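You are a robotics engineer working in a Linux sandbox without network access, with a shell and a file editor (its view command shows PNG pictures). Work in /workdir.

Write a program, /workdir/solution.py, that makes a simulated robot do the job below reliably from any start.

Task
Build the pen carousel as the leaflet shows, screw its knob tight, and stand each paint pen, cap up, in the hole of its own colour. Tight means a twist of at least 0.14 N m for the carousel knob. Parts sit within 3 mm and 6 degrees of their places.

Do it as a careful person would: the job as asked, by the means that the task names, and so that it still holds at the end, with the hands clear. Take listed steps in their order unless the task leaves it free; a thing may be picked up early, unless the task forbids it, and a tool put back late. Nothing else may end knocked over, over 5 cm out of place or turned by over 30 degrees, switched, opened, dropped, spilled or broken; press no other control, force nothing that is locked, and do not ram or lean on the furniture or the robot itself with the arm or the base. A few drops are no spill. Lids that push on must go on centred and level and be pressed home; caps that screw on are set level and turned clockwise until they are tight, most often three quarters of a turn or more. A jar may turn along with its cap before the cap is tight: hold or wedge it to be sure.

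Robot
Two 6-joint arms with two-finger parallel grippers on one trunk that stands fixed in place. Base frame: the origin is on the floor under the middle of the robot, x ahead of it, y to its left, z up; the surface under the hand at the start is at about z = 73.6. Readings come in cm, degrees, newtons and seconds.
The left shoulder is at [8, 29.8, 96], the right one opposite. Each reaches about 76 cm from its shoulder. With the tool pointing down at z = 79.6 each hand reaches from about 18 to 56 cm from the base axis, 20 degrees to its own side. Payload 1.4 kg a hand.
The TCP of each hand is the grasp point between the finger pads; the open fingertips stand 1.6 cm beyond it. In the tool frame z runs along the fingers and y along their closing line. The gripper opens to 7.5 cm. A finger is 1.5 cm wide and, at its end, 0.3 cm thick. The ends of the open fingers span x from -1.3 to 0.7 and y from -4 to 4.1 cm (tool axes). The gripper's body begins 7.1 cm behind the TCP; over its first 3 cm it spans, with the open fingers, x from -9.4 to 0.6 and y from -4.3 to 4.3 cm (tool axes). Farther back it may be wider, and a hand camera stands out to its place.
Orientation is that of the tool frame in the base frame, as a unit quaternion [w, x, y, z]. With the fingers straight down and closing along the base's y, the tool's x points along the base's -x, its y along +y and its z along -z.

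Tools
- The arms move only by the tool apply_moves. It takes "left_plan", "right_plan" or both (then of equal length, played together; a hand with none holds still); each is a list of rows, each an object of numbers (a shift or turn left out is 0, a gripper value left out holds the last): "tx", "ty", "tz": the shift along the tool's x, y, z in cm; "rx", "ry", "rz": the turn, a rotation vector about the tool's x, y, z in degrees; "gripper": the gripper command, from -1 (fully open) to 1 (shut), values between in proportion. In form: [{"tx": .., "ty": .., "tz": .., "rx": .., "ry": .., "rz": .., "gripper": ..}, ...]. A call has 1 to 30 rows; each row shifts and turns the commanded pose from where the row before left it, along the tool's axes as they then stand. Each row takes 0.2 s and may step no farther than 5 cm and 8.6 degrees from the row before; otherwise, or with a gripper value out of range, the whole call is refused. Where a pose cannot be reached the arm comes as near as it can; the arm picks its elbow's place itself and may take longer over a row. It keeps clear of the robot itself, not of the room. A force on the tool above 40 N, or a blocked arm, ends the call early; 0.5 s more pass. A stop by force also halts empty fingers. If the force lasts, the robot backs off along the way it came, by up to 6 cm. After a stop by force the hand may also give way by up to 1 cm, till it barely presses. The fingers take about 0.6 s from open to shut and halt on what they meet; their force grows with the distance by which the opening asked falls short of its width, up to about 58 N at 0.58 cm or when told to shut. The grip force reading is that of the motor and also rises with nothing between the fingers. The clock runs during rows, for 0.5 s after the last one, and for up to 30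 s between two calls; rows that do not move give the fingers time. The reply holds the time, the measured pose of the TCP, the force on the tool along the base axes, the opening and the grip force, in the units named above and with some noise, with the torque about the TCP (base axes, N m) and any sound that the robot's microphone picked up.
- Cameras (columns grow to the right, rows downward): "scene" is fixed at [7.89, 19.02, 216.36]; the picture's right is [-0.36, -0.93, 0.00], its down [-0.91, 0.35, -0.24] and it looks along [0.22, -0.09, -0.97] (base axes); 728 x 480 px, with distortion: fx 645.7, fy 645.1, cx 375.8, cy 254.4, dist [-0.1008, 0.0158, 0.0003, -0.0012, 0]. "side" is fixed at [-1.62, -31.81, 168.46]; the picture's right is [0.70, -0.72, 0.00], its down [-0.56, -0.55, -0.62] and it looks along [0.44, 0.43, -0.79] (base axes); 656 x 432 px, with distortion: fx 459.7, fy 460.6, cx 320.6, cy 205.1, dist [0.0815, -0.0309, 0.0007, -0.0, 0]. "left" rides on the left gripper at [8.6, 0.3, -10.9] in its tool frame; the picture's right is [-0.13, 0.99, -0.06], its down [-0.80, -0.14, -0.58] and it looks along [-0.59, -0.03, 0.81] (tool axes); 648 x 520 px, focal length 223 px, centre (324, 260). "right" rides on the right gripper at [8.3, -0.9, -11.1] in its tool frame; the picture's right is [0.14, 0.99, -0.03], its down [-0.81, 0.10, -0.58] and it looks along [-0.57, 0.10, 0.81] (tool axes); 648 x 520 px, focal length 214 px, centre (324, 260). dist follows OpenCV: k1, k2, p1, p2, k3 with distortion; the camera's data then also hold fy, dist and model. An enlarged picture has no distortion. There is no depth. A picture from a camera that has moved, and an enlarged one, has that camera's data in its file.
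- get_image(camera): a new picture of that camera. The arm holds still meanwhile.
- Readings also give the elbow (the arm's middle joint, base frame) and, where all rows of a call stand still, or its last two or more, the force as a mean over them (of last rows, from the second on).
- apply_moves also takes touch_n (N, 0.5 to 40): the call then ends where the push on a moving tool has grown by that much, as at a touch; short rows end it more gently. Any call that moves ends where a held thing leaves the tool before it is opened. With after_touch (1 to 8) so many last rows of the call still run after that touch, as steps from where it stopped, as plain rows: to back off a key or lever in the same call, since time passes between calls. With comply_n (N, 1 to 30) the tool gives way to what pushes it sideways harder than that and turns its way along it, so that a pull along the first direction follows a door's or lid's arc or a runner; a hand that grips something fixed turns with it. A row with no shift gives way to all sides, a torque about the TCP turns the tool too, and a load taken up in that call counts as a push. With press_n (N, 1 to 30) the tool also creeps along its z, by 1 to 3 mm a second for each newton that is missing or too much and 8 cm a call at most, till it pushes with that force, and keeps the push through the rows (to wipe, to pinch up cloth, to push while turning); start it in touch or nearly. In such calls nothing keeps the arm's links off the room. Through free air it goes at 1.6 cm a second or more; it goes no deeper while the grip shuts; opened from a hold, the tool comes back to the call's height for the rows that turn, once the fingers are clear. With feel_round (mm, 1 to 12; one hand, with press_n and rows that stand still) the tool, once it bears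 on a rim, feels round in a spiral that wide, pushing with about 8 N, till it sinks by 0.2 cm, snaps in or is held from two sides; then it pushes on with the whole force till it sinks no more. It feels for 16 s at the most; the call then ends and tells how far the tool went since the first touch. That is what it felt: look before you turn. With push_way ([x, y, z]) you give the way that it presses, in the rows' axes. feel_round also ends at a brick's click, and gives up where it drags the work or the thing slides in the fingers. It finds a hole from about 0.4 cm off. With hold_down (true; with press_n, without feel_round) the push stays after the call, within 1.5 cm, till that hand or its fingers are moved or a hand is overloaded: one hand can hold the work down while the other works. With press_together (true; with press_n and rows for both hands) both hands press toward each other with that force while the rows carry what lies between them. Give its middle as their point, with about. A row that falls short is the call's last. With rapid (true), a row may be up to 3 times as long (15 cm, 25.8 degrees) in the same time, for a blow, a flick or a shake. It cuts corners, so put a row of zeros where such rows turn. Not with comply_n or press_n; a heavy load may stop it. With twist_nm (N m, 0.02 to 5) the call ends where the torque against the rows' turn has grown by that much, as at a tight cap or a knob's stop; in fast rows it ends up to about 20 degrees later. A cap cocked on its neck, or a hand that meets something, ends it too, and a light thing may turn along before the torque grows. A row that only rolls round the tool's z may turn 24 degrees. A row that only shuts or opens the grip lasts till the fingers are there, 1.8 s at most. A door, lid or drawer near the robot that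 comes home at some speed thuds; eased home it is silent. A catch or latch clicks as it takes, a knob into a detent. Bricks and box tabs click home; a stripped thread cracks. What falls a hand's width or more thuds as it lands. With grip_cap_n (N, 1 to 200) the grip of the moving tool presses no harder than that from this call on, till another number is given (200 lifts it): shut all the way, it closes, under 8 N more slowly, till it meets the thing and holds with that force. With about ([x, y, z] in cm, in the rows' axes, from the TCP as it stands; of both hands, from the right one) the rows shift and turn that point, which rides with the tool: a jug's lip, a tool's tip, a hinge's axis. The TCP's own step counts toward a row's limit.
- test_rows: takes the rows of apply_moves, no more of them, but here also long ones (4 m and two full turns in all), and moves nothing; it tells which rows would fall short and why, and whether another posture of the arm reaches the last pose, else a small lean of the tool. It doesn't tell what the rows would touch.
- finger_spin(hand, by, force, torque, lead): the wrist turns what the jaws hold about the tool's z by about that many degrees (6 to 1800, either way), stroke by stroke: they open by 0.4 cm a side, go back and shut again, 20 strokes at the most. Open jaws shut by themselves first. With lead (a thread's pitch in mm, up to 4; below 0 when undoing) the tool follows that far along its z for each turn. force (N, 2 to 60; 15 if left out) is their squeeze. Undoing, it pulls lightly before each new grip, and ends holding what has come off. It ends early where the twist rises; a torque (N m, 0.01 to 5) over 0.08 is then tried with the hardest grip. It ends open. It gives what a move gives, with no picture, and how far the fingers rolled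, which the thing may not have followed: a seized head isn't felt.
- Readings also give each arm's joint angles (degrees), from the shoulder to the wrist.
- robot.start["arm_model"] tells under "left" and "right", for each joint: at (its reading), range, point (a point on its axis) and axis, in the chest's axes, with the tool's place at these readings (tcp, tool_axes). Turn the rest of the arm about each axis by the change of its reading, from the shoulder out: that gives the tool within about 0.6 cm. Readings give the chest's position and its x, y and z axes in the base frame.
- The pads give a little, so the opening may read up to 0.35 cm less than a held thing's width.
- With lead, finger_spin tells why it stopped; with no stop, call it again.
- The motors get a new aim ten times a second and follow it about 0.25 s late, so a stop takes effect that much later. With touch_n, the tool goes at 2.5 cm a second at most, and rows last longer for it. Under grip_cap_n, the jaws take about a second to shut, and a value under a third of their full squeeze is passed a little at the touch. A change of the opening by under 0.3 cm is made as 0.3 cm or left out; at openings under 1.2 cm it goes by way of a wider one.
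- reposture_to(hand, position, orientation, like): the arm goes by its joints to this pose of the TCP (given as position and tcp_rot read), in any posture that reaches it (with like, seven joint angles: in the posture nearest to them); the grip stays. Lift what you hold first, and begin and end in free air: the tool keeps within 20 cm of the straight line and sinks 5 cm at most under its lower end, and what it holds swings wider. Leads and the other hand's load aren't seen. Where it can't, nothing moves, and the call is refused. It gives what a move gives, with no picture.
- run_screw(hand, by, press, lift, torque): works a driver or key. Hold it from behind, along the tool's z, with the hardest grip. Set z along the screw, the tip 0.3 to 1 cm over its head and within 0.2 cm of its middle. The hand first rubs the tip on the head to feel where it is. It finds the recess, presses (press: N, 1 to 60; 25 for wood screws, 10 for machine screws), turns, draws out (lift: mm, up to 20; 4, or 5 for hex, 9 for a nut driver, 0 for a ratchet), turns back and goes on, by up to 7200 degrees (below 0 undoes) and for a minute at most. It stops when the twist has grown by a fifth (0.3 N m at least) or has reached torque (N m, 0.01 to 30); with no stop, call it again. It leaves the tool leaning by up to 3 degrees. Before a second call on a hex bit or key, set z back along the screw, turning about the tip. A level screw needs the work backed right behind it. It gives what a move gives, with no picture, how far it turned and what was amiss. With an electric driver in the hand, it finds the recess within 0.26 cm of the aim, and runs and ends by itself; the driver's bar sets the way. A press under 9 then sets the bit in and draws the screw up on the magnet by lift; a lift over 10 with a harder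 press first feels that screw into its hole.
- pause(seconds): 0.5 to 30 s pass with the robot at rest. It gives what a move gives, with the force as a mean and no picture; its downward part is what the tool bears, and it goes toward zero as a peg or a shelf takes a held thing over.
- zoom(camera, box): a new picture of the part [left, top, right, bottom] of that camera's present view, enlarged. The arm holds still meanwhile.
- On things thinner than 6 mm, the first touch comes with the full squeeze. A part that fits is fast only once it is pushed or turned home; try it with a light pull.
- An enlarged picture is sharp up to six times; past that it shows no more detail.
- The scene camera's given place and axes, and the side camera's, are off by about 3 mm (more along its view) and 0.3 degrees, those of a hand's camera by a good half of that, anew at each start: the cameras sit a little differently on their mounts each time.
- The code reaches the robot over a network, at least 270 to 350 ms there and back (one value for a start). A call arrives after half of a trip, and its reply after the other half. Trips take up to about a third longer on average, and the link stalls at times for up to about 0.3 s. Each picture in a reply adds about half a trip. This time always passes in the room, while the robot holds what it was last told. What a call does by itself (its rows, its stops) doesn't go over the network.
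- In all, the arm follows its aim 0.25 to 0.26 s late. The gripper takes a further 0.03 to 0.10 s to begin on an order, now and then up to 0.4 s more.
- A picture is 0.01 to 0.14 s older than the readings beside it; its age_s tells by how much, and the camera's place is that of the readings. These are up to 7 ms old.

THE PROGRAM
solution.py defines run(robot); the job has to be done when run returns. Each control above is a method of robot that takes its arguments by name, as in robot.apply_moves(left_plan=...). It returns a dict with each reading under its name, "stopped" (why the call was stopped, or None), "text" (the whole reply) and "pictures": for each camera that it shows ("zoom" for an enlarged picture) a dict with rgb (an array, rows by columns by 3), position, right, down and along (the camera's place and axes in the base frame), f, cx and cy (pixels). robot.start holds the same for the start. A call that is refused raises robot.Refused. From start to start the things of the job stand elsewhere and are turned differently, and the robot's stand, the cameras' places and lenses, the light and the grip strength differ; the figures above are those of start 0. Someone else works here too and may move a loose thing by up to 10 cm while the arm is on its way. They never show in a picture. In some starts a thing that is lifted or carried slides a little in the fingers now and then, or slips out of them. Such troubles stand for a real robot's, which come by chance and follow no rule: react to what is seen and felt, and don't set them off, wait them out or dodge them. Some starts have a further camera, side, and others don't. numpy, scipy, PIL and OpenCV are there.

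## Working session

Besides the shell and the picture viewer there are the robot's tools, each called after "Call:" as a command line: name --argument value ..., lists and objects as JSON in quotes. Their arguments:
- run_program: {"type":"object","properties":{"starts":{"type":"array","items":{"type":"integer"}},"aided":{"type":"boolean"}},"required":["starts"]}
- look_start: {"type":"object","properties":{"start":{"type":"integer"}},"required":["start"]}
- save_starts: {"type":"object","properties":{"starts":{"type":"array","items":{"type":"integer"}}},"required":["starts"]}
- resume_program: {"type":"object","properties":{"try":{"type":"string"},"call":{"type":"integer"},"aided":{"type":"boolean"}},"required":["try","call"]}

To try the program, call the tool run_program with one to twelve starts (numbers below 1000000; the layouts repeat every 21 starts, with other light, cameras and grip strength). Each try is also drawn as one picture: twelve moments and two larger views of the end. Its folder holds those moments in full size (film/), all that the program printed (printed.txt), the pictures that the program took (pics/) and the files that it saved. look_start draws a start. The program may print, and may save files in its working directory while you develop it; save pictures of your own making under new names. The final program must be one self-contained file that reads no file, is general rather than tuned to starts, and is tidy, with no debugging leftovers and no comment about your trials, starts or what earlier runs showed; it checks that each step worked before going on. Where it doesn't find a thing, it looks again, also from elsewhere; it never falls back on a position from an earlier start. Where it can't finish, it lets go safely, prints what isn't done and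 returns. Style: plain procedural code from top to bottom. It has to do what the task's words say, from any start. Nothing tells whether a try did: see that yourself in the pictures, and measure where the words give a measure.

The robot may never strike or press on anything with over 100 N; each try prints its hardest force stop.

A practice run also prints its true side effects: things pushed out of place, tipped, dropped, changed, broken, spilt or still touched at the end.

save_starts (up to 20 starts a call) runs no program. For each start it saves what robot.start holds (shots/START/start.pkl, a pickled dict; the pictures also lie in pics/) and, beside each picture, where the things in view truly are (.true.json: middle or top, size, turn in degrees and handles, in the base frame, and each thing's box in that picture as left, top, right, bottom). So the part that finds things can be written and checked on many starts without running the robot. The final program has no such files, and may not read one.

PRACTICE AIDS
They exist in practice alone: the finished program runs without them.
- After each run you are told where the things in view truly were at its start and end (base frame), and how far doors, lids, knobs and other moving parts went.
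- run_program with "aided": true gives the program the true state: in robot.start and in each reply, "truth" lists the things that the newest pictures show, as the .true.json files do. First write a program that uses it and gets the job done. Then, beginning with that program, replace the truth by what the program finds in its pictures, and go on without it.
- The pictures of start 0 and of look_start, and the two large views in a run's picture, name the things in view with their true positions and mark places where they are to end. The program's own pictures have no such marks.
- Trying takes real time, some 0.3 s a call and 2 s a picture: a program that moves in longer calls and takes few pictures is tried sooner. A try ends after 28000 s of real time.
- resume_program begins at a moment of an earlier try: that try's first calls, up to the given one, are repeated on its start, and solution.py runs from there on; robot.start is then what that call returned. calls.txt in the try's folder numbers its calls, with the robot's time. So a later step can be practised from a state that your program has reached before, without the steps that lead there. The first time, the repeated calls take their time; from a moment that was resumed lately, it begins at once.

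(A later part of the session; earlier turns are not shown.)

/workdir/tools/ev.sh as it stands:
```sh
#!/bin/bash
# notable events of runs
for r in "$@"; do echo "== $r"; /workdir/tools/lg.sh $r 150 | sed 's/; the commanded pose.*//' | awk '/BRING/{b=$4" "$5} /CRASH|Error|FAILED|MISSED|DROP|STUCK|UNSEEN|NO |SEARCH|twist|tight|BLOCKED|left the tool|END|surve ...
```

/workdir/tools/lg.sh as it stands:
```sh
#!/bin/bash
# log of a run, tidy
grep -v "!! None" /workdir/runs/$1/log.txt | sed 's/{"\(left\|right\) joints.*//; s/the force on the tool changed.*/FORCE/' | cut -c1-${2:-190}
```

Call:
run_program --starts '[63,67,68,71,72,73,77,79,81,82,97]' --aided true

```text
start 63: the program ran to its end; ended at 1440 s after 710 calls; force stops 0; side effects: none; picture: runs/024_start63/film.png
truly, at the start (base frame, cm): thrust bearing middle [35.2, 16.2, 75.3], turned 35.0 degrees; pen tray middle [51.9, 28.0, 75.8], turned 15.0 degrees; short spacer middle [34.3, 11.7, 75.5], turned 39.0 degrees; colour wheel middle [47.7, -6.0, 76.1], turned -146.0 degrees; long spacer middle [34.3, 20.9, 76.0], turned 82.0 degrees; nib dish middle [29.8, 27.8, 75.5], turned 86.0 degrees; brass collar middle [33.3, 5.5, 75.3], turned 163.0 degrees; red paint pen middle [57.8, 44.0, 81.9], turned 124.0 degrees; orange paint pen middle [61.7, 41.0, 81.9], turned -54.0 degrees; yellow paint pen middle [53.9, 47.1, 81.9], turned -20.0 degrees; green paint pen middle [40.0, -22.2, 81.9], turned 115.0 degrees; teal paint pen middle [50.9, -23.9, 81.9], turned -70.0 degrees; blue paint pen middle [41.5, -26.9, 81.9], turned 111.0 degrees; purple paint pen middle [50.8, 43.2, 81.9], turned 168.0 degrees; pink paint pen middle [44.7, -20.7, 81.9], turned -1.0 degrees; brown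 paint pen middle [54.7, 40.1, 81.9], turned -113.0 degrees
truly, at the end (base frame, cm): thrust bearing middle [46.4, 10.4, 76.8], turned 29.0 degrees; pen tray middle [46.5, 10.4, 78.4], turned -3.0 degrees; short spacer middle [46.5, 10.4, 80.3], turned 45.0 degrees; colour wheel middle [46.4, 10.4, 82.5], turned -131.0 degrees; long spacer middle [46.4, 10.4, 85.2], turned 66.0 degrees; nib dish middle [46.4, 10.4, 87.2], turned 65.0 degrees; brass collar middle [46.4, 10.4, 88.5], turned 173.0 degrees; red paint pen middle [50.8, 6.7, 84.7], turned 73.0 degrees; orange paint pen middle [48.3, 5.0, 84.7], turned -56.0 degrees; yellow paint pen middle [45.3, 4.8, 84.7], turned -62.0 degrees; green paint pen middle [42.6, 6.1, 84.7], turned 139.0 degrees; teal paint pen middle [41.0, 8.6, 84.7], turned -48.0 degrees; blue paint pen middle [40.8, 11.5, 84.7], turned 144.0 degrees; purple paint pen middle [42.0, 14.2, 84.7], turned 125.0 degrees; pink paint pen middle [44.5, 15.8, 84.7], turned 31.0 degrees; brown paint pen middle [47.5, 16.1, 84.7], turned -136.0 degrees
The carousel is built, its knob is tight and the pens stand in their holes.

start 67: the program ran to its end; ended at 576 s after 299 calls; force stops 0; side effects: none; picture: runs/024_start67/film.png
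truly, at the start (base frame, cm): thrust bearing middle [36.6, 22.9, 74.8], turned -53.0 degrees; pen tray middle [54.7, 25.5, 75.3], turned -120.0 degrees; short spacer middle [45.0, 20.6, 75.0], turned -33.0 degrees; colour wheel middle [54.4, -4.2, 75.6], turned 3.0 degrees; long spacer middle [37.0, -6.7, 75.5], turned -110.0 degrees; nib dish middle [44.0, 35.5, 75.0], turned -172.0 degrees; brass collar middle [38.6, 4.6, 74.8], turned -86.0 degrees; red paint pen middle [53.2, 41.6, 81.0], turned 4.0 degrees; orange paint pen middle [54.2, -19.1, 81.0], turned -123.0 degrees; yellow paint pen middle [53.4, 46.2, 81.0], turned -30.0 degrees; green paint pen middle [58.0, -21.6, 81.0], turned 143.0 degrees; teal paint pen middle [55.5, -25.5, 81.0], turned 101.0 degrees; blue paint pen middle [48.7, 46.4, 81.0], turned 30.0 degrees; purple paint pen middle [51.6, -22.9, 81.0], turned 55.0 degrees; pink paint pen middle [57.8, 41.5, 81.0], turned -116.0 degrees; brown paint pen middle [47.7, -20.4, 81.0], turned 35.0 degrees
truly, at the end (base frame, cm): thrust bearing middle [53.3, 9.5, 76.2], turned -77.0 degrees; pen tray middle [53.3, 9.5, 77.7], turned -146.0 degrees; short spacer middle [53.3, 9.6, 79.5], turned -50.0 degrees; colour wheel middle [53.3, 9.5, 81.5], turned 15.0 degrees; long spacer middle [53.3, 9.6, 84.0], turned -86.0 degrees; nib dish middle [53.3, 9.6, 86.0], turned 154.0 degrees; brass collar middle [53.3, 9.5, 87.2], turned -65.0 degrees; red paint pen middle [53.2, 41.6, 81.0], turned 4.0 degrees; orange paint pen middle [54.2, -19.1, 81.0], turned -123.0 degrees; yellow paint pen middle [53.4, 46.2, 81.0], turned -30.0 degrees; green paint pen middle [58.0, -21.6, 81.0], turned 143.0 degrees; teal paint pen middle [55.5, -25.5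, 81.0], turned 101.0 degrees; blue paint pen middle [48.7, 46.4, 81.0], turned 30.0 degrees; purple paint pen middle [51.6, -22.9, 81.0], turned 55.0 degrees; pink paint pen middle [57.8, 41.5, 81.0], turned -116.0 degrees; brown paint pen middle [47.7, -20.4, 81.0], turned 35.0 degrees
Not done: the knob and all that follows it are not in place

start 68: the program ran to its end; ended at 1473 s after 745 calls; force stops 0; side effects: none; picture: runs/024_start68/film.png
truly, at the start (base frame, cm): thrust bearing middle [39.1, -1.8, 75.5], turned 123.0 degrees; pen tray middle [60.5, 9.6, 76.1], turned -93.0 degrees; short spacer middle [36.0, -43.0, 74.6], turned -31.0 degrees; colour wheel middle [49.7, -21.7, 76.4], turned 37.0 degrees; long spacer middle [41.3, 10.5, 76.3], turned -119.0 degrees; nib dish middle [39.7, 21.5, 75.8], turned 13.0 degrees; brass collar middle [37.0, -5.3, 75.5], turned 155.0 degrees; red paint pen middle [42.3, -34.2, 82.3], turned 57.0 degrees; orange paint pen middle [47.0, -39.6, 82.3], turned 10.0 degrees; yellow paint pen middle [65.9, 31.3, 82.3], turned -118.0 degrees; green paint pen middle [60.3, 26.8, 82.3], turned 115.0 degrees; teal paint pen middle [55.9, 32.4, 82.3], turned 126.0 degrees; blue paint pen middle [55.3, 27.4, 82.3], turned -77.0 degrees; purple paint pen middle [52.0, -39.9, 82.3], turned 37.0 degrees; pink paint pen middle [42.0, -39.3, 82.3], turned -37.0 degrees; brown paint pen middle [47.3, -34.5, 82.3], turned 121.0 degrees
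truly, at the end (base frame, cm): thrust bearing middle [50.2, -3.1, 77.1], turned 121.0 degrees; pen tray middle [50.2, -3.1, 78.7], turned -106.0 degrees; short spacer middle [50.2, -3.0, 80.7], turned 19.0 degrees; colour wheel middle [50.1, -3.1, 82.9], turned 46.0 degrees; long spacer middle [50.2, -3.1, 85.6], turned -139.0 degrees; nib dish middle [50.2, -3.0, 87.7], turned -9.0 degrees; brass collar middle [50.2, -3.0, 89.0], turned 164.0 degrees; red paint pen middle [45.9, 0.9, 85.1], turned 97.0 degrees; orange paint pen middle [48.5, 2.5, 85.1], turned 61.0 degrees; yellow paint pen middle [51.5, 2.6, 85.1], turned -145.0 degrees; green paint pen middle [54.2, 1.2, 85.1], turned 79.0 degrees; teal paint pen middle [55.7, -1.4, 85.1], turned 91.0 degrees; blue paint pen middle [55.8, -4.4, 85.1], turned -92.0 degrees; purple paint pen middle [54.4, -7.1, 85.1], turned 78.0 degrees; pink paint pen middle [51.8, -8.7, 85.1], turned 3.0 degrees; brown paint pen middle [48.8, -8.8, 85.1], turned 152.0 degrees
The carousel is built, its knob is tight and the pens stand in their holes.

start 71: the program ran to its end; ended at 1379 s after 692 calls; force stops 0; side effects: none; picture: runs/024_start71/film.png
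truly, at the start (base frame, cm): thrust bearing middle [33.1, 7.3, 75.1], turned -1.0 degrees; pen tray middle [49.5, -14.1, 75.6], turned 180.0 degrees; short spacer middle [39.2, -11.0, 75.4], turned 127.0 degrees; colour wheel middle [51.8, 20.3, 75.9], turned 180.0 degrees; long spacer middle [40.5, 12.4, 75.8], turned 117.0 degrees; nib dish middle [27.6, -10.9, 75.4], turned 61.0 degrees; brass collar middle [31.8, -5.3, 75.1], turned 24.0 degrees; red paint pen middle [44.4, -33.3, 81.5], turned 75.0 degrees; orange paint pen middle [47.3, 35.4, 81.5], turned -125.0 degrees; yellow paint pen middle [51.9, 36.9, 81.5], turned -98.0 degrees; green paint pen middle [53.3, 32.3, 81.5], turned -12.0 degrees; teal paint pen middle [48.8, 30.9, 81.5], turned -100.0 degrees; blue paint pen middle [42.8, -28.8, 81.5], turned -38.0 degrees; purple paint pen middle [48.8, -31.7, 81.5], turned -95.0 degrees; pink paint pen middle [47.2, -27.2, 81.5], turned 84.0 degrees; brown paint pen middle [44.3, 29.4, 81.5], turned -64.0 degrees
truly, at the end (base frame, cm): thrust bearing middle [46.2, 1.1, 76.6], turned 8.0 degrees; pen tray middle [46.2, 1.1, 78.1], turned -167.0 degrees; short spacer middle [46.2, 1.1, 79.9], turned 133.0 degrees; colour wheel middle [46.2, 1.1, 82.0], turned 160.0 degrees; long spacer middle [46.2, 1.1, 84.6], turned 115.0 degrees; nib dish middle [46.2, 1.2, 86.6], turned 88.0 degrees; brass collar middle [46.2, 1.1, 87.8], turned 52.0 degrees; red paint pen middle [44.2, -4.1, 84.1], turned 116.0 degrees; orange paint pen middle [41.9, -2.4, 84.1], turned -174.0 degrees; yellow paint pen middle [40.7, 0.2, 84.1], turned -146.0 degrees; green paint pen middle [41.0, 3.0, 84.1], turned -31.0 degrees; teal paint pen middle [42.6, 5.4, 84.1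], turned -148.0 degrees; blue paint pen middle [45.3, 6.5, 84.1], turned 1.0 degrees; purple paint pen middle [48.1, 6.3, 84.1], turned -66.0 degrees; pink paint pen middle [50.4, 4.6, 84.1], turned 124.0 degrees; brown paint pen middle [51.6, 2.0, 84.1], turned -112.0 degrees
The carousel is built, its knob is tight and the pens stand in their holes.

start 72: the program ran to its end; ended at 1520 s after 759 calls; force stops 0; side effects: none; picture: runs/024_start72/film.png
truly, at the start (base frame, cm): thrust bearing middle [36.1, 9.3, 75.9], turned 52.0 degrees; pen tray middle [53.8, 18.0, 76.5], turned 14.0 degrees; short spacer middle [36.5, -2.4, 76.2], turned 153.0 degrees; colour wheel middle [55.7, -14.7, 76.8], turned -180.0 degrees; long spacer middle [32.3, -25.5, 76.7], turned -15.0 degrees; nib dish middle [27.5, 3.0, 75.6], turned -147.0 degrees; brass collar middle [38.2, 13.8, 75.9], turned 87.0 degrees; red paint pen middle [45.6, -29.7, 82.9], turned 70.0 degrees; orange paint pen middle [50.6, 39.7, 82.9], turned 5.0 degrees; yellow paint pen middle [55.7, 38.7, 82.9], turned 143.0 degrees; green paint pen middle [49.5, 34.6, 82.9], turned 76.0 degrees; teal paint pen middle [59.8, 32.5, 82.9], turned -177.0 degrees; blue paint pen middle [46.6, -24.6, 82.9], turned 156.0 degrees; purple paint pen middle [51.7, -25.6, 82.9], turned 49.0 degrees; pink paint pen middle [54.7, 33.5, 82.9], turned 58.0 degrees; brown paint pen middle [40.4, -28.7, 82.9], turned 175.0 degrees
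truly, at the end (base frame, cm): thrust bearing middle [48.5, 3.9, 77.6], turned 43.0 degrees; pen tray middle [48.5, 3.9, 79.2], turned -3.0 degrees; short spacer middle [48.4, 3.9, 81.2], turned 175.0 degrees; colour wheel middle [48.4, 3.9, 83.5], turned -151.0 degrees; long spacer middle [48.4, 3.9, 86.3], turned 16.0 degrees; nib dish middle [48.5, 3.9, 88.5], turned -114.0 degrees; brass collar middle [48.4, 3.9, 89.9], turned 77.0 degrees; red paint pen middle [51.3, -1.4, 85.8], turned 103.0 degrees; orange paint pen middle [48.3, -2.1, 85.8], turned -28.0 degrees; yellow paint pen middle [45.3, -1.3, 85.8], turned 95.0 degrees; green paint pen middle [43.1, 1.0, 85.8], turned 28.0 degrees; teal paint pen middle [42.3, 4.1, 85.8], turned 145.0 degrees; blue paint pen middle [43.2, 7.0, 85.8], turned -171.0 degrees; purple paint pen middle [45.5, 9.2, 85.8], turned 88.0 degrees; pink paint pen middle [48.5, 10.0, 85.8], turned 39.0 degrees; brown paint pen middle [51.6, 9.1, 85.8], turned -136.0 degrees
The carousel is built, its knob is tight and the pens stand in their holes.

start 73: the program ran to its end; ended at 1486 s after 773 calls; force stops 0; side effects: none; picture: runs/024_start73/film.png
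truly, at the start (base frame, cm): thrust bearing middle [36.2, 18.3, 75.8], turned 111.0 degrees; pen tray middle [46.5, -4.6, 76.3], turned -1.0 degrees; short spacer middle [29.6, -10.5, 76.0], turned 106.0 degrees; colour wheel middle [53.1, 27.3, 76.6], turned 133.0 degrees; long spacer middle [37.2, 24.7, 76.5], turned 29.0 degrees; nib dish middle [27.0, 6.6, 76.0], turned -124.0 degrees; brass collar middle [34.0, 8.1, 75.8], turned -23.0 degrees; red paint pen middle [43.0, -18.0, 82.1], turned -161.0 degrees; orange paint pen middle [48.2, -22.2, 82.1], turned 74.0 degrees; yellow paint pen middle [52.4, -17.0, 82.1], turned -79.0 degrees; green paint pen middle [47.6, 47.1, 82.1], turned -93.0 degrees; teal paint pen middle [53.6, 44.0, 82.1], turned -62.0 degrees; blue paint pen middle [56.6, 50.0, 82.1], turned 43.0 degrees; purple paint pen middle [43.5, -22.7, 82.1], turned 130.0 degrees; pink paint pen middle [58.1, 45.5, 82.1], turned 156.0 degrees; brown paint pen middle [52.1, 48.5, 82.1], turned -143.0 degrees
truly, at the end (base frame, cm): thrust bearing middle [46.1, 13.0, 77.3], turned 105.0 degrees; pen tray middle [46.1, 13.0, 78.8], turned 7.0 degrees; short spacer middle [46.1, 13.0, 80.6], turned 150.0 degrees; colour wheel middle [46.1, 13.1, 82.6], turned 108.0 degrees; long spacer middle [46.1, 13.1, 85.2], turned -7.0 degrees; nib dish middle [46.1, 13.1, 87.1], turned -143.0 degrees; brass collar middle [46.1, 13.0, 88.4], turned -30.0 degrees; red paint pen middle [40.9, 11.4, 84.7], turned -128.0 degrees; orange paint pen middle [40.7, 14.2, 84.7], turned 124.0 degrees; yellow paint pen middle [42.0, 16.7, 84.7], turned -59.0 degrees; green paint pen middle [44.4, 18.3, 84.7], turned -105.0 degrees; teal paint pen middle [47.2,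 18.4, 84.7], turned -92.0 degrees; blue paint pen middle [49.7, 17.1, 84.7], turned 2.0 degrees; purple paint pen middle [51.2, 14.8, 84.7], turned 152.0 degrees; pink paint pen middle [51.4, 12.0, 84.7], turned 139.0 degrees; brown paint pen middle [50.1, 9.4, 84.7], turned 176.0 degrees
The carousel is built, its knob is tight and the pens stand in their holes.

start 77: the program ran to its end; ended at 1547 s after 753 calls; force stops 0; side effects: none; picture: runs/024_start77/film.png
truly, at the start (base frame, cm): thrust bearing middle [37.8, 7.1, 75.6], turned -33.0 degrees; pen tray middle [53.1, 17.8, 76.2], turned -26.0 degrees; short spacer middle [33.6, -28.8, 75.9], turned 62.0 degrees; colour wheel middle [51.2, -16.5, 76.5], turned 76.0 degrees; long spacer middle [39.3, 14.3, 76.4], turned 29.0 degrees; nib dish middle [35.0, 27.5, 75.9], turned -81.0 degrees; brass collar middle [37.4, -2.1, 75.6], turned -102.0 degrees; red paint pen middle [42.7, -29.9, 82.4], turned -35.0 degrees; orange paint pen middle [43.4, -34.9, 82.4], turned -150.0 degrees; yellow paint pen middle [47.8, -29.2, 82.4], turned 165.0 degrees; green paint pen middle [56.8, 30.1, 82.4], turned -98.0 degrees; teal paint pen middle [53.5, -33.6, 82.4], turned 144.0 degrees; blue paint pen middle [62.5, 34.5, 82.4], turned -111.0 degrees; purple paint pen middle [51.7, 30.8, 82.4], turned 164.0 degrees; pink paint pen middle [52.8, -28.5, 82.4], turned -175.0 degrees; brown paint pen middle [52.3, 35.8, 82.4], turned -18.0 degrees
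truly, at the end (base frame, cm): thrust bearing middle [48.6, 1.5, 77.2], turned -30.0 degrees; pen tray middle [48.6, 1.5, 78.9], turned -48.0 degrees; short spacer middle [48.6, 1.5, 80.8], turned 98.0 degrees; colour wheel middle [48.6, 1.6, 83.0], turned 94.0 degrees; long spacer middle [48.7, 1.5, 85.8], turned 23.0 degrees; nib dish middle [48.6, 1.6, 87.9], turned -108.0 degrees; brass collar middle [48.6, 1.6, 89.2], turned -99.0 degrees; red paint pen middle [42.7, 1.1, 85.3], turned 10.0 degrees; orange paint pen middle [43.3, 4.1, 85.3], turned -93.0 degrees; yellow paint pen middle [45.3, 6.4, 85.3], turned -147.0 degrees; green paint pen middle [48.2, 7.5, 85.3], turned -155.0 degrees; teal paint pen middle [51.2, 6.9, 85.3], turned 172.0 degrees; blue paint pen middle [53.5, 4.9, 85.3], turned -148.0 degrees; purple paint pen middle [54.5, 2.0, 85.3], turned 138.0 degrees; pink paint pen middle [53.9, -1.0, 85.3], turned -149.0 degrees; brown paint pen middle [51.9, -3.4, 85.3], turned -56.0 degrees
The carousel is built, its knob is tight and the pens stand in their holes.

start 79: the program ran to its end; ended at 1467 s after 765 calls; force stops 0; side effects: none; picture: runs/024_start79/film.png
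truly, at the start (base frame, cm): thrust bearing middle [28.6, 32.5, 74.8], turned 151.0 degrees; pen tray middle [48.0, 17.7, 75.5], turned 6.0 degrees; short spacer middle [29.4, 28.5, 75.2], turned 74.0 degrees; colour wheel middle [42.8, 48.3, 75.8], turned -159.0 degrees; long spacer middle [23.2, 36.4, 75.7], turned 89.0 degrees; nib dish middle [23.3, 45.1, 75.2], turned 20.0 degrees; brass collar middle [34.1, 38.0, 74.8], turned -154.0 degrees; red paint pen middle [39.2, 66.7, 82.0], turned 33.0 degrees; orange paint pen middle [49.6, -0.3, 82.0], turned 103.0 degrees; yellow paint pen middle [52.6, 6.7, 82.0], turned -54.0 degrees; green paint pen middle [44.4, 67.8, 82.0], turned -84.0 degrees; teal paint pen middle [54.6, 1.8, 82.0], turned 99.0 degrees; blue paint pen middle [35.1, 60.3, 82.0], turned -154.0 degrees; purple paint pen middle [57.5, 8.7, 82.0], turned -147.0 degrees; pink paint pen middle [40.3, 61.4, 82.0], turned -115.0 degrees; brown paint pen middle [34.0, 65.5, 82.0], turned 50.0 degrees
truly, at the end (base frame, cm): thrust bearing middle [42.4, 32.1, 76.5], turned -175.0 degrees; pen tray middle [42.4, 32.1, 78.3], turned 22.0 degrees; short spacer middle [42.4, 32.1, 80.3], turned -143.0 degrees; colour wheel middle [42.3, 32.1, 82.6], turned -179.0 degrees; long spacer middle [42.3, 32.1, 85.5], turned 53.0 degrees; nib dish middle [42.3, 32.2, 87.7], turned -57.0 degrees; brass collar middle [42.4, 32.2, 89.1], turned -121.0 degrees; red paint pen middle [42.5, 26.0, 85.0], turned -15.0 degrees; orange paint pen middle [39.4, 26.7, 85.0], turned 134.0 degrees; yellow paint pen middle [37.0, 28.9, 85.0], turned -34.0 degrees; green paint pen middle [36.1, 32.0, 85.0], turned -123.0 degrees; teal paint pen middle [36.9, 35.1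, 85.0], turned 118.0 degrees; blue paint pen middle [39.1, 37.4, 85.0], turned -164.0 degrees; purple paint pen middle [42.1, 38.4, 85.0], turned -107.0 degrees; pink paint pen middle [45.3, 37.6, 85.0], turned -164.0 degrees; brown paint pen middle [47.6, 35.4, 85.0], turned 40.0 degrees
The carousel is built, its knob is tight and the pens stand in their holes.

start 81: the program ran to its end; ended at 1425 s after 719 calls; force stops 0; side effects: none; picture: runs/024_start81/film.png
truly, at the start (base frame, cm): thrust bearing middle [37.2, -4.5, 75.6], turned -36.0 degrees; pen tray middle [52.0, -21.5, 76.1], turned 37.0 degrees; short spacer middle [39.5, -9.7, 75.8], turned 117.0 degrees; colour wheel middle [52.0, 10.2, 76.4], turned -80.0 degrees; long spacer middle [41.0, 2.3, 76.3], turned 84.0 degrees; nib dish middle [29.9, 1.8, 75.3], turned 51.0 degrees; brass collar middle [38.4, -40.2, 75.6], turned -12.0 degrees; red paint pen middle [50.5, -38.9, 82.0], turned -16.0 degrees; orange paint pen middle [56.2, 29.9, 82.0], turned 119.0 degrees; yellow paint pen middle [57.5, 25.2, 82.0], turned 118.0 degrees; green paint pen middle [47.1, -35.5, 82.0], turned -134.0 degrees; teal paint pen middle [48.2, 22.7, 82.0], turned -132.0 degrees; blue paint pen middle [52.8, 23.9, 82.0], turned -20.0 degrees; purple paint pen middle [47.1, -42.3, 82.0], turned -156.0 degrees; pink paint pen middle [43.7, -38.9, 82.0], turned 56.0 degrees; brown paint pen middle [50.5, -45.7, 82.0], turned 174.0 degrees
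truly, at the end (base frame, cm): thrust bearing middle [49.4, -7.2, 77.1], turned -52.0 degrees; pen tray middle [49.4, -7.1, 78.6], turned 50.0 degrees; short spacer middle [49.4, -7.1, 80.5], turned 130.0 degrees; colour wheel middle [49.4, -7.1, 82.6], turned -106.0 degrees; long spacer middle [49.4, -7.1, 85.2], turned 68.0 degrees; nib dish middle [49.4, -7.1, 87.2], turned 65.0 degrees; brass collar middle [49.4, -7.1, 88.4], turned 3.0 degrees; red paint pen middle [54.7, -8.7, 84.7], turned 22.0 degrees; orange paint pen middle [53.2, -11.1, 84.7], turned 123.0 degrees; yellow paint pen middle [50.7, -12.5, 84.7], turned 99.0 degrees; green paint pen middle [47.8, -12.4, 84.7], turned -95.0 degrees; teal paint pen middle [45.3, -10.9, 84.7], turned -165.0 degrees; blue paint pen middle [44.0, -8.4, 84.7], turned -62.0 degrees; purple paint pen middle [44.0, -5.5, 84.7], turned -140.0 degrees; pink paint pen middle [45.5, -3.1, 84.7], turned 116.0 degrees; brown paint pen middle [48.1, -1.7, 84.7], turned -128.0 degrees
The carousel is built, its knob is tight and the pens stand in their holes.

start 82: the program ran to its end; ended at 1411 s after 717 calls; force stops 0; side effects: none; picture: runs/024_start82/film.png
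truly, at the start (base frame, cm): thrust bearing middle [33.9, 16.3, 76.5], turned 8.0 degrees; pen tray middle [49.3, 29.4, 77.1], turned -1.0 degrees; short spacer middle [30.6, 10.0, 76.8], turned 101.0 degrees; colour wheel middle [49.2, -3.5, 77.3], turned 13.0 degrees; long spacer middle [36.0, 24.1, 77.2], turned -49.0 degrees; nib dish middle [29.0, 18.7, 76.8], turned 17.0 degrees; brass collar middle [36.2, 9.5, 76.5], turned 163.0 degrees; red paint pen middle [51.4, -16.6, 83.0], turned 18.0 degrees; orange paint pen middle [54.3, -20.5, 83.0], turned 136.0 degrees; yellow paint pen middle [47.1, 46.9, 83.0], turned -1.0 degrees; green paint pen middle [52.0, 42.0, 83.0], turned -116.0 degrees; teal paint pen middle [42.2, 42.1, 83.0], turned 177.0 degrees; blue paint pen middle [42.2, 47.0, 83.0], turned -144.0 degrees; purple paint pen middle [47.1, 42.0, 83.0], turned 104.0 degrees; pink paint pen middle [52.0, 46.9, 83.0], turned 162.0 degrees; brown paint pen middle [43.5, -22.4, 83.0], turned -20.0 degrees
truly, at the end (base frame, cm): thrust bearing middle [46.2, 12.3, 78.0], turned 137.0 degrees; pen tray middle [46.2, 12.3, 79.6], turned -25.0 degrees; short spacer middle [46.2, 12.3, 81.5], turned 121.0 degrees; colour wheel middle [46.2, 12.3, 83.6], turned 28.0 degrees; long spacer middle [46.2, 12.3, 86.2], turned -50.0 degrees; nib dish middle [46.2, 12.2, 88.3], turned 5.0 degrees; brass collar middle [46.2, 12.2, 89.6], turned 159.0 degrees; red paint pen middle [43.6, 17.3, 85.8], turned 41.0 degrees; orange paint pen middle [46.4, 17.9, 85.8], turned -171.0 degrees; yellow paint pen middle [49.2, 17.1, 85.8], turned -32.0 degrees; green paint pen middle [51.2, 14.9, 85.8], turned -145.0 degrees; teal paint pen middle [51.9, 12.0, 85.8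], turned 166.0 degrees; blue paint pen middle [51.0, 9.2, 85.8], turned -177.0 degrees; purple paint pen middle [48.8, 7.3, 85.8], turned 52.0 degrees; pink paint pen middle [46.0, 6.6, 85.8], turned 130.0 degrees; brown paint pen middle [43.2, 7.4, 85.8], turned 3.0 degrees
The carousel is built, its knob is tight and the pens stand in their holes.

start 97: the program ran to its end; ended at 1463 s after 756 calls; force stops 0; side effects: none; picture: runs/024_start97/film.png
truly, at the start (base frame, cm): thrust bearing middle [40.2, 11.7, 74.8], turned -52.0 degrees; pen tray middle [50.9, -10.5, 75.4], turned 180.0 degrees; short spacer middle [39.2, -34.5, 74.0], turned 102.0 degrees; colour wheel middle [55.8, 20.5, 75.7], turned 90.0 degrees; long spacer middle [39.3, 16.0, 75.6], turned 136.0 degrees; nib dish middle [38.2, -0.5, 75.1], turned 149.0 degrees; brass collar middle [42.6, 15.4, 74.8], turned 16.0 degrees; red paint pen middle [52.9, 36.5, 81.2], turned 166.0 degrees; orange paint pen middle [47.5, -21.5, 81.2], turned -101.0 degrees; yellow paint pen middle [63.6, 36.8, 81.2], turned 133.0 degrees; green paint pen middle [52.1, -22.8, 81.2], turned 28.0 degrees; teal paint pen middle [44.9, -30.7, 81.2], turned 70.0 degrees; blue paint pen middle [49.5, -32.0, 81.2], turned 131.0 degrees; purple paint pen middle [54.9, 40.9, 81.2], turned -72.0 degrees; pink paint pen middle [57.3, 34.5, 81.2], turned -60.0 degrees; brown paint pen middle [46.2, -26.1, 81.2], turned -59.0 degrees
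truly, at the end (base frame, cm): thrust bearing middle [50.7, 6.2, 76.3], turned -52.0 degrees; pen tray middle [50.6, 6.2, 77.9], turned -147.0 degrees; short spacer middle [50.6, 6.1, 79.7], turned -136.0 degrees; colour wheel middle [50.6, 6.2, 81.8], turned 75.0 degrees; long spacer middle [50.6, 6.2, 84.3], turned 115.0 degrees; nib dish middle [50.6, 6.2, 86.3], turned 162.0 degrees; brass collar middle [50.6, 6.2, 87.6], turned 17.0 degrees; red paint pen middle [45.2, 7.5, 83.9], turned 130.0 degrees; orange paint pen middle [46.7, 10.0, 83.9], turned -90.0 degrees; yellow paint pen middle [49.1, 11.5, 83.9], turned 123.0 degrees; green paint pen middle [52.0, 11.5, 83.9], turned 47.0 degrees; teal paint pen middle [54.5, 10.1, 83.9], turned 122.0 degrees; blue paint pen middle [55.9, 7.7, 83.9], turned 164.0 degrees; purple paint pen middle [56.0, 4.8, 83.9], turned -90.0 degrees; pink paint pen middle [54.6, 2.3, 83.9], turned -86.0 degrees; brown paint pen middle [52.1, 0.9, 83.9], turned -25.0 degrees
The carousel is built, its knob is tight and the pens stand in their holes.
```

```bash
cd /workdir && tools/lg.sh 024_start67 220 | tail -40
```

```text
[299 v95]   NO TRAVEL
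[299 v95]   NO PICK gap 3.57
[299 v95]  plan ('right', 60, 0.3, 1.0, 'base', array([52.2 ,  9.91, 87.94]))
[299 v95]   NO TRAVEL
[299 v95]   NO PICK gap 3.57
[299 v95]  plan ('left', 25, 0.0, 1.4, 'base', array([52.2 ,  9.91, 87.94]))
[299 v95]   NO TRAVEL
[299 v95]   NO TRAVEL
[299 v95]   NO PICK gap 3.57
[299 v95]  plan ('left', 35, 0.0, 1.5, 'base', array([52.2 ,  9.91, 87.94]))
[299 v95]   NO TRAVEL
[299 v95]   NO TRAVEL
[299 v95]   NO PICK gap 3.57
[299 v95]  plan ('left', 30, 0.0, 1.5, 'base', array([52.2 ,  9.91, 87.94]))
[299 v95]   NO TRAVEL
[299 v95]   NO TRAVEL
[299 v95]   NO PICK gap 3.57
[299 v95]  plan ('left', 45, 0.1, 1.5, 'base', array([52.2 ,  9.91, 87.94]))
[299 v95]   NO TRAVEL
[299 v95]   NO TRAVEL
[299 v95]   NO PICK gap 3.57
[299 v95]  plan ('left', 60, 0.3, 1.4, 'base', array([52.2 ,  9.91, 87.94]))
[299 v95]   NO TRAVEL
[299 v95]   NO TRAVEL
[299 v95]   NO PICK gap 3.57
[299 v95]  plan ('left', 30, 0.0, 1.5, 'base', array([52.2 ,  9.91, 87.94]))
[299 v95]   NO TRAVEL
[299 v95]   NO TRAVEL
[299 v95]   NO PICK gap 3.57
[299 v95]  plan ('left', 65, 0.4, 1.4, 'base', array([52.2 ,  9.91, 87.94]))
[299 v95]   NO TRAVEL
[299 v95]   NO TRAVEL
[299 v95]   NO PICK gap 3.57
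[299 v95]  plan ('left', 25, 0.0, 1.4, 'base', array([52.2 ,  9.91, 87.94]))
[299 v95]   NO TRAVEL
[299 v95]   NO TRAVEL
[299 v95]   NO PICK gap 3.57
[299 v95] FAILED knob tries 13 cpu 50.67 wall 1174.07 MB 269
[299 v95] END the knob and all that follows it are not in place
[299 v95]   NO TRAVEL
```

```bash
cd /workdir && tools/ev.sh $(ls runs | grep ^024) | cut -c1-220 | head -100; wc -l src/*
```

```text
== 024_start63
knob home_sites: [356 v77]   final twist 0.22 20
knob home_sites: [359 v78] tightened True 107
grey pen: [669 v144]   UNSEEN colour wheel r [0.11] moved [-0.06  0.69  0.59] [-0.01 -0.01  9.17] truth d[-0.21  0.4   0.39] tilt 0
white pen: [708 v151] END []
== 024_start67
pen tray: [105 v44]   !! stopped in row 4 (left hand): the held thing left the tool
pen tray: [105 v44]   NO TRAVEL
pen tray: [119 v54]  SEARCH pen tray False (array([53.58, 25.9 , 74.15]), array([0.02, 0.  , 1.  ]), 'truth d[-0.5   0.2  -0.12] tilt 0')
pen tray: [141 v59] done pen tray tries 3 cpu 35.62 wall 540.59 MB 269
knob home_sites: [299 v95]   NO TRAVEL
knob home_sites: [299 v95]   NO TRAVEL
knob home_sites: [299 v95]   NO PICK gap 3.57
knob home_sites: [299 v95]   NO TRAVEL
knob home_sites: [299 v95]   NO TRAVEL
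knob home_sites: [299 v95]   NO PICK gap 3.57
knob home_sites: [299 v95]   NO TRAVEL
knob home_sites: [299 v95]   NO PICK gap 3.57
knob home_sites: [299 v95]   NO TRAVEL
knob home_sites: [299 v95]   NO PICK gap 3.57
knob home_sites: [299 v95]   NO TRAVEL
knob home_sites: [299 v95]   NO TRAVEL
knob home_sites: [299 v95]   NO PICK gap 3.57
knob home_sites: [299 v95]   NO TRAVEL
knob home_sites: [299 v95]   NO TRAVEL
knob home_sites: [299 v95]   NO PICK gap 3.57
knob home_sites: [299 v95]   NO TRAVEL
knob home_sites: [299 v95]   NO TRAVEL
knob home_sites: [299 v95]   NO PICK gap 3.57
knob home_sites: [299 v95]   NO TRAVEL
knob home_sites: [299 v95]   NO TRAVEL
knob home_sites: [299 v95]   NO PICK gap 3.57
knob home_sites: [299 v95]   NO TRAVEL
knob home_sites: [299 v95]   NO TRAVEL
knob home_sites: [299 v95]   NO PICK gap 3.57
knob home_sites: [299 v95]   NO TRAVEL
knob home_sites: [299 v95]   NO TRAVEL
knob home_sites: [299 v95]   NO PICK gap 3.57
knob home_sites: [299 v95]   NO TRAVEL
knob home_sites: [299 v95]   NO TRAVEL
knob home_sites: [299 v95]   NO PICK gap 3.57
knob home_sites: [299 v95]   NO TRAVEL
knob home_sites: [299 v95]   NO TRAVEL
knob home_sites: [299 v95]   NO PICK gap 3.57
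knob home_sites: [299 v95] FAILED knob tries 13 cpu 50.67 wall 1174.07 MB 269
knob home_sites: [299 v95] END the knob and all that follows it are not in place
knob home_sites: [299 v95]   NO TRAVEL
== 024_start68
short spacer: [127 v49]   UNSEEN short spacer r [0.07] moved [0.92 0.71 0.56] [-0.96 -0.13  0.01] truth d[8.16 1.33 0.16] tilt 0
short spacer: [127 v49]   NO PICK gap 3.13
short spacer: [138 v59]  SEARCH short spacer False (array([ 27.91, -43.94,  73.28]), array([-0.,  0.,  1.]), 'truth d[-0.49 -0.24 -0.5 ] tilt 0')
short spacer: [162 v64] done short spacer tries 3 cpu 36.8 wall 582.67 MB 260
knob home_sites: [383 v89]   final twist 0.25 20
knob home_sites: [386 v90] tightened True 106
teal pen: [517 v120]   UNSEEN colour wheel l [0.19] moved [ 0.37 -0.02 -0.22] [0.   0.01 7.69] truth d[-0.11  0.02 -0.78] tilt 0
blue pen: [550 v126]   MISSED 4 [ 0.21 -0.18  0.52]
white pen: [743 v165] END []
== 024_start71
knob home_sites: [351 v77]   final twist 0.24 20
knob home_sites: [354 v78] tightened True 91
white pen: [690 v152] END []
== 024_start72
knob home_sites: [352 v77]   final twist 0.24 20
knob home_sites: [355 v78] tightened True 97
blue pen: [523 v114]   MISSED 5 [ 0.4  -0.26  0.66]
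blue pen: [536 v116]   MISSED 5 [ 0.27 -0.22  0.45]
brown pen: [639 v137]   UNSEEN colour wheel r [0.18] moved [ 0.68  0.56 -0.57] [-0.   -0.01 -4.79] truth d[ 0.55  0.97 -0.64] tilt 0
white pen: [735 v155]   UNSEEN colour wheel l [0.] moved [ 0.06 -0.4  -0.29] [ 0.    0.   -0.43] truth d[ 0.04  0.01 -0.35] tilt 0
white pen: [735 v155]   MISSED 0 [ 0.33 -0.33  3.24]
white pen: [741 v157]   UNSEEN colour wheel l [0.14] moved [-0.01  0.44  0.54] [-0.02 -0.03 10.56] truth d[-0.03  0.85  0.48] tilt 0
white pen: [757 v158] END []
== 024_start73
knob home_sites: [349 v77]   final twist 0.24 20
knob home_sites: [352 v78] tightened True 94
pink pen: [572 v127]   UNSEEN colour wheel l [0.17] moved [0.31 0.47 0.2 ] [ 0.02 -0.01  3.5 ] truth d[ 0.56  0.39 -0.08] tilt 0
black pen: [625 v139]   UNSEEN colour wheel l [0.21] moved [0.17 0.22 0.18] [ 0.02 -0.    2.34] truth d[ 0.42  0.13 -0.1 ] tilt 0
grey pen: [648 v142]   BLOCKED [-0.2  -0.09  4.23]
grey pen: [648 v142]   NO PICK gap 3.11
grey pen: [714 v180]  SEARCH grey pen True (array([ 47.51, -17.53,  75.24]), array([0., 0., 1.]), '')
grey pen: [744 v186] done grey pen tries 3 cpu 88.67 wall 2787.36 MB 371
white pen: [771 v192] END []
== 024_start77
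knob home_sites: [373 v77]   final twist 0.24 20
knob home_sites: [376 v78] tightened True 113
grey pen: [691 v145]   MISSED 3 [0.36 0.28 0.61]
grey pen: [703 v147]   MISSED 3 [0.3  0.21 0.59]
white pen: [751 v157] END []
== 024_start79
knob home_sites: [346 v77]   final twist 0.26 20
knob home_sites: [349 v78] tightened True 97
grey pen: [637 v141]   BLOCKED [ 0.05 -0.24  6.82]
grey pen: [637 v141]   NO PICK gap 3.27
grey pen: [704 v178]  SEARCH grey pen True (array([59.29,  3.94, 75.05]), array([0., 0., 1.]), '')
grey pen: [735 v184] done grey pen tries 3 cpu 101.57 wall 3165.8 MB 356
white pen: [764 v191] END []
== 024_start81
knob home_sites: [361 v77]   final twist 0.24 20
knob home_sites: [364 v78] tightened True 104
orange pen: [414 v90]   UNSEEN colour wheel l [0.] moved [-0.23 -0.14 -0.04] [ 0.    0.   -0.55] truth d[ 0.08 -0.45  0.34] tilt 0
yellow pen: [441 v96]   UNSEEN colour wheel l [0.04] moved [-0.42 -0.16  0.41] [ 0.    0.   -2.68] truth d[-0.1  -0.47  0.79] tilt 0
   23 src/00_head.py
  152 src/10_geom.py
  124 src/20_motion.py
   59 src/25_gripper.py
  124 src/30_pictures.py
  160 src/40_calib.py
  160 src/50_shapes.py
   58 src/55_parts.py
  358 src/60_find.py
  204 src/70_plan.py
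  140 src/75_survey.py
  231 src/80_handle.py
   85 src/85_knob.py
   39 src/88_run.py
 1917 total
```

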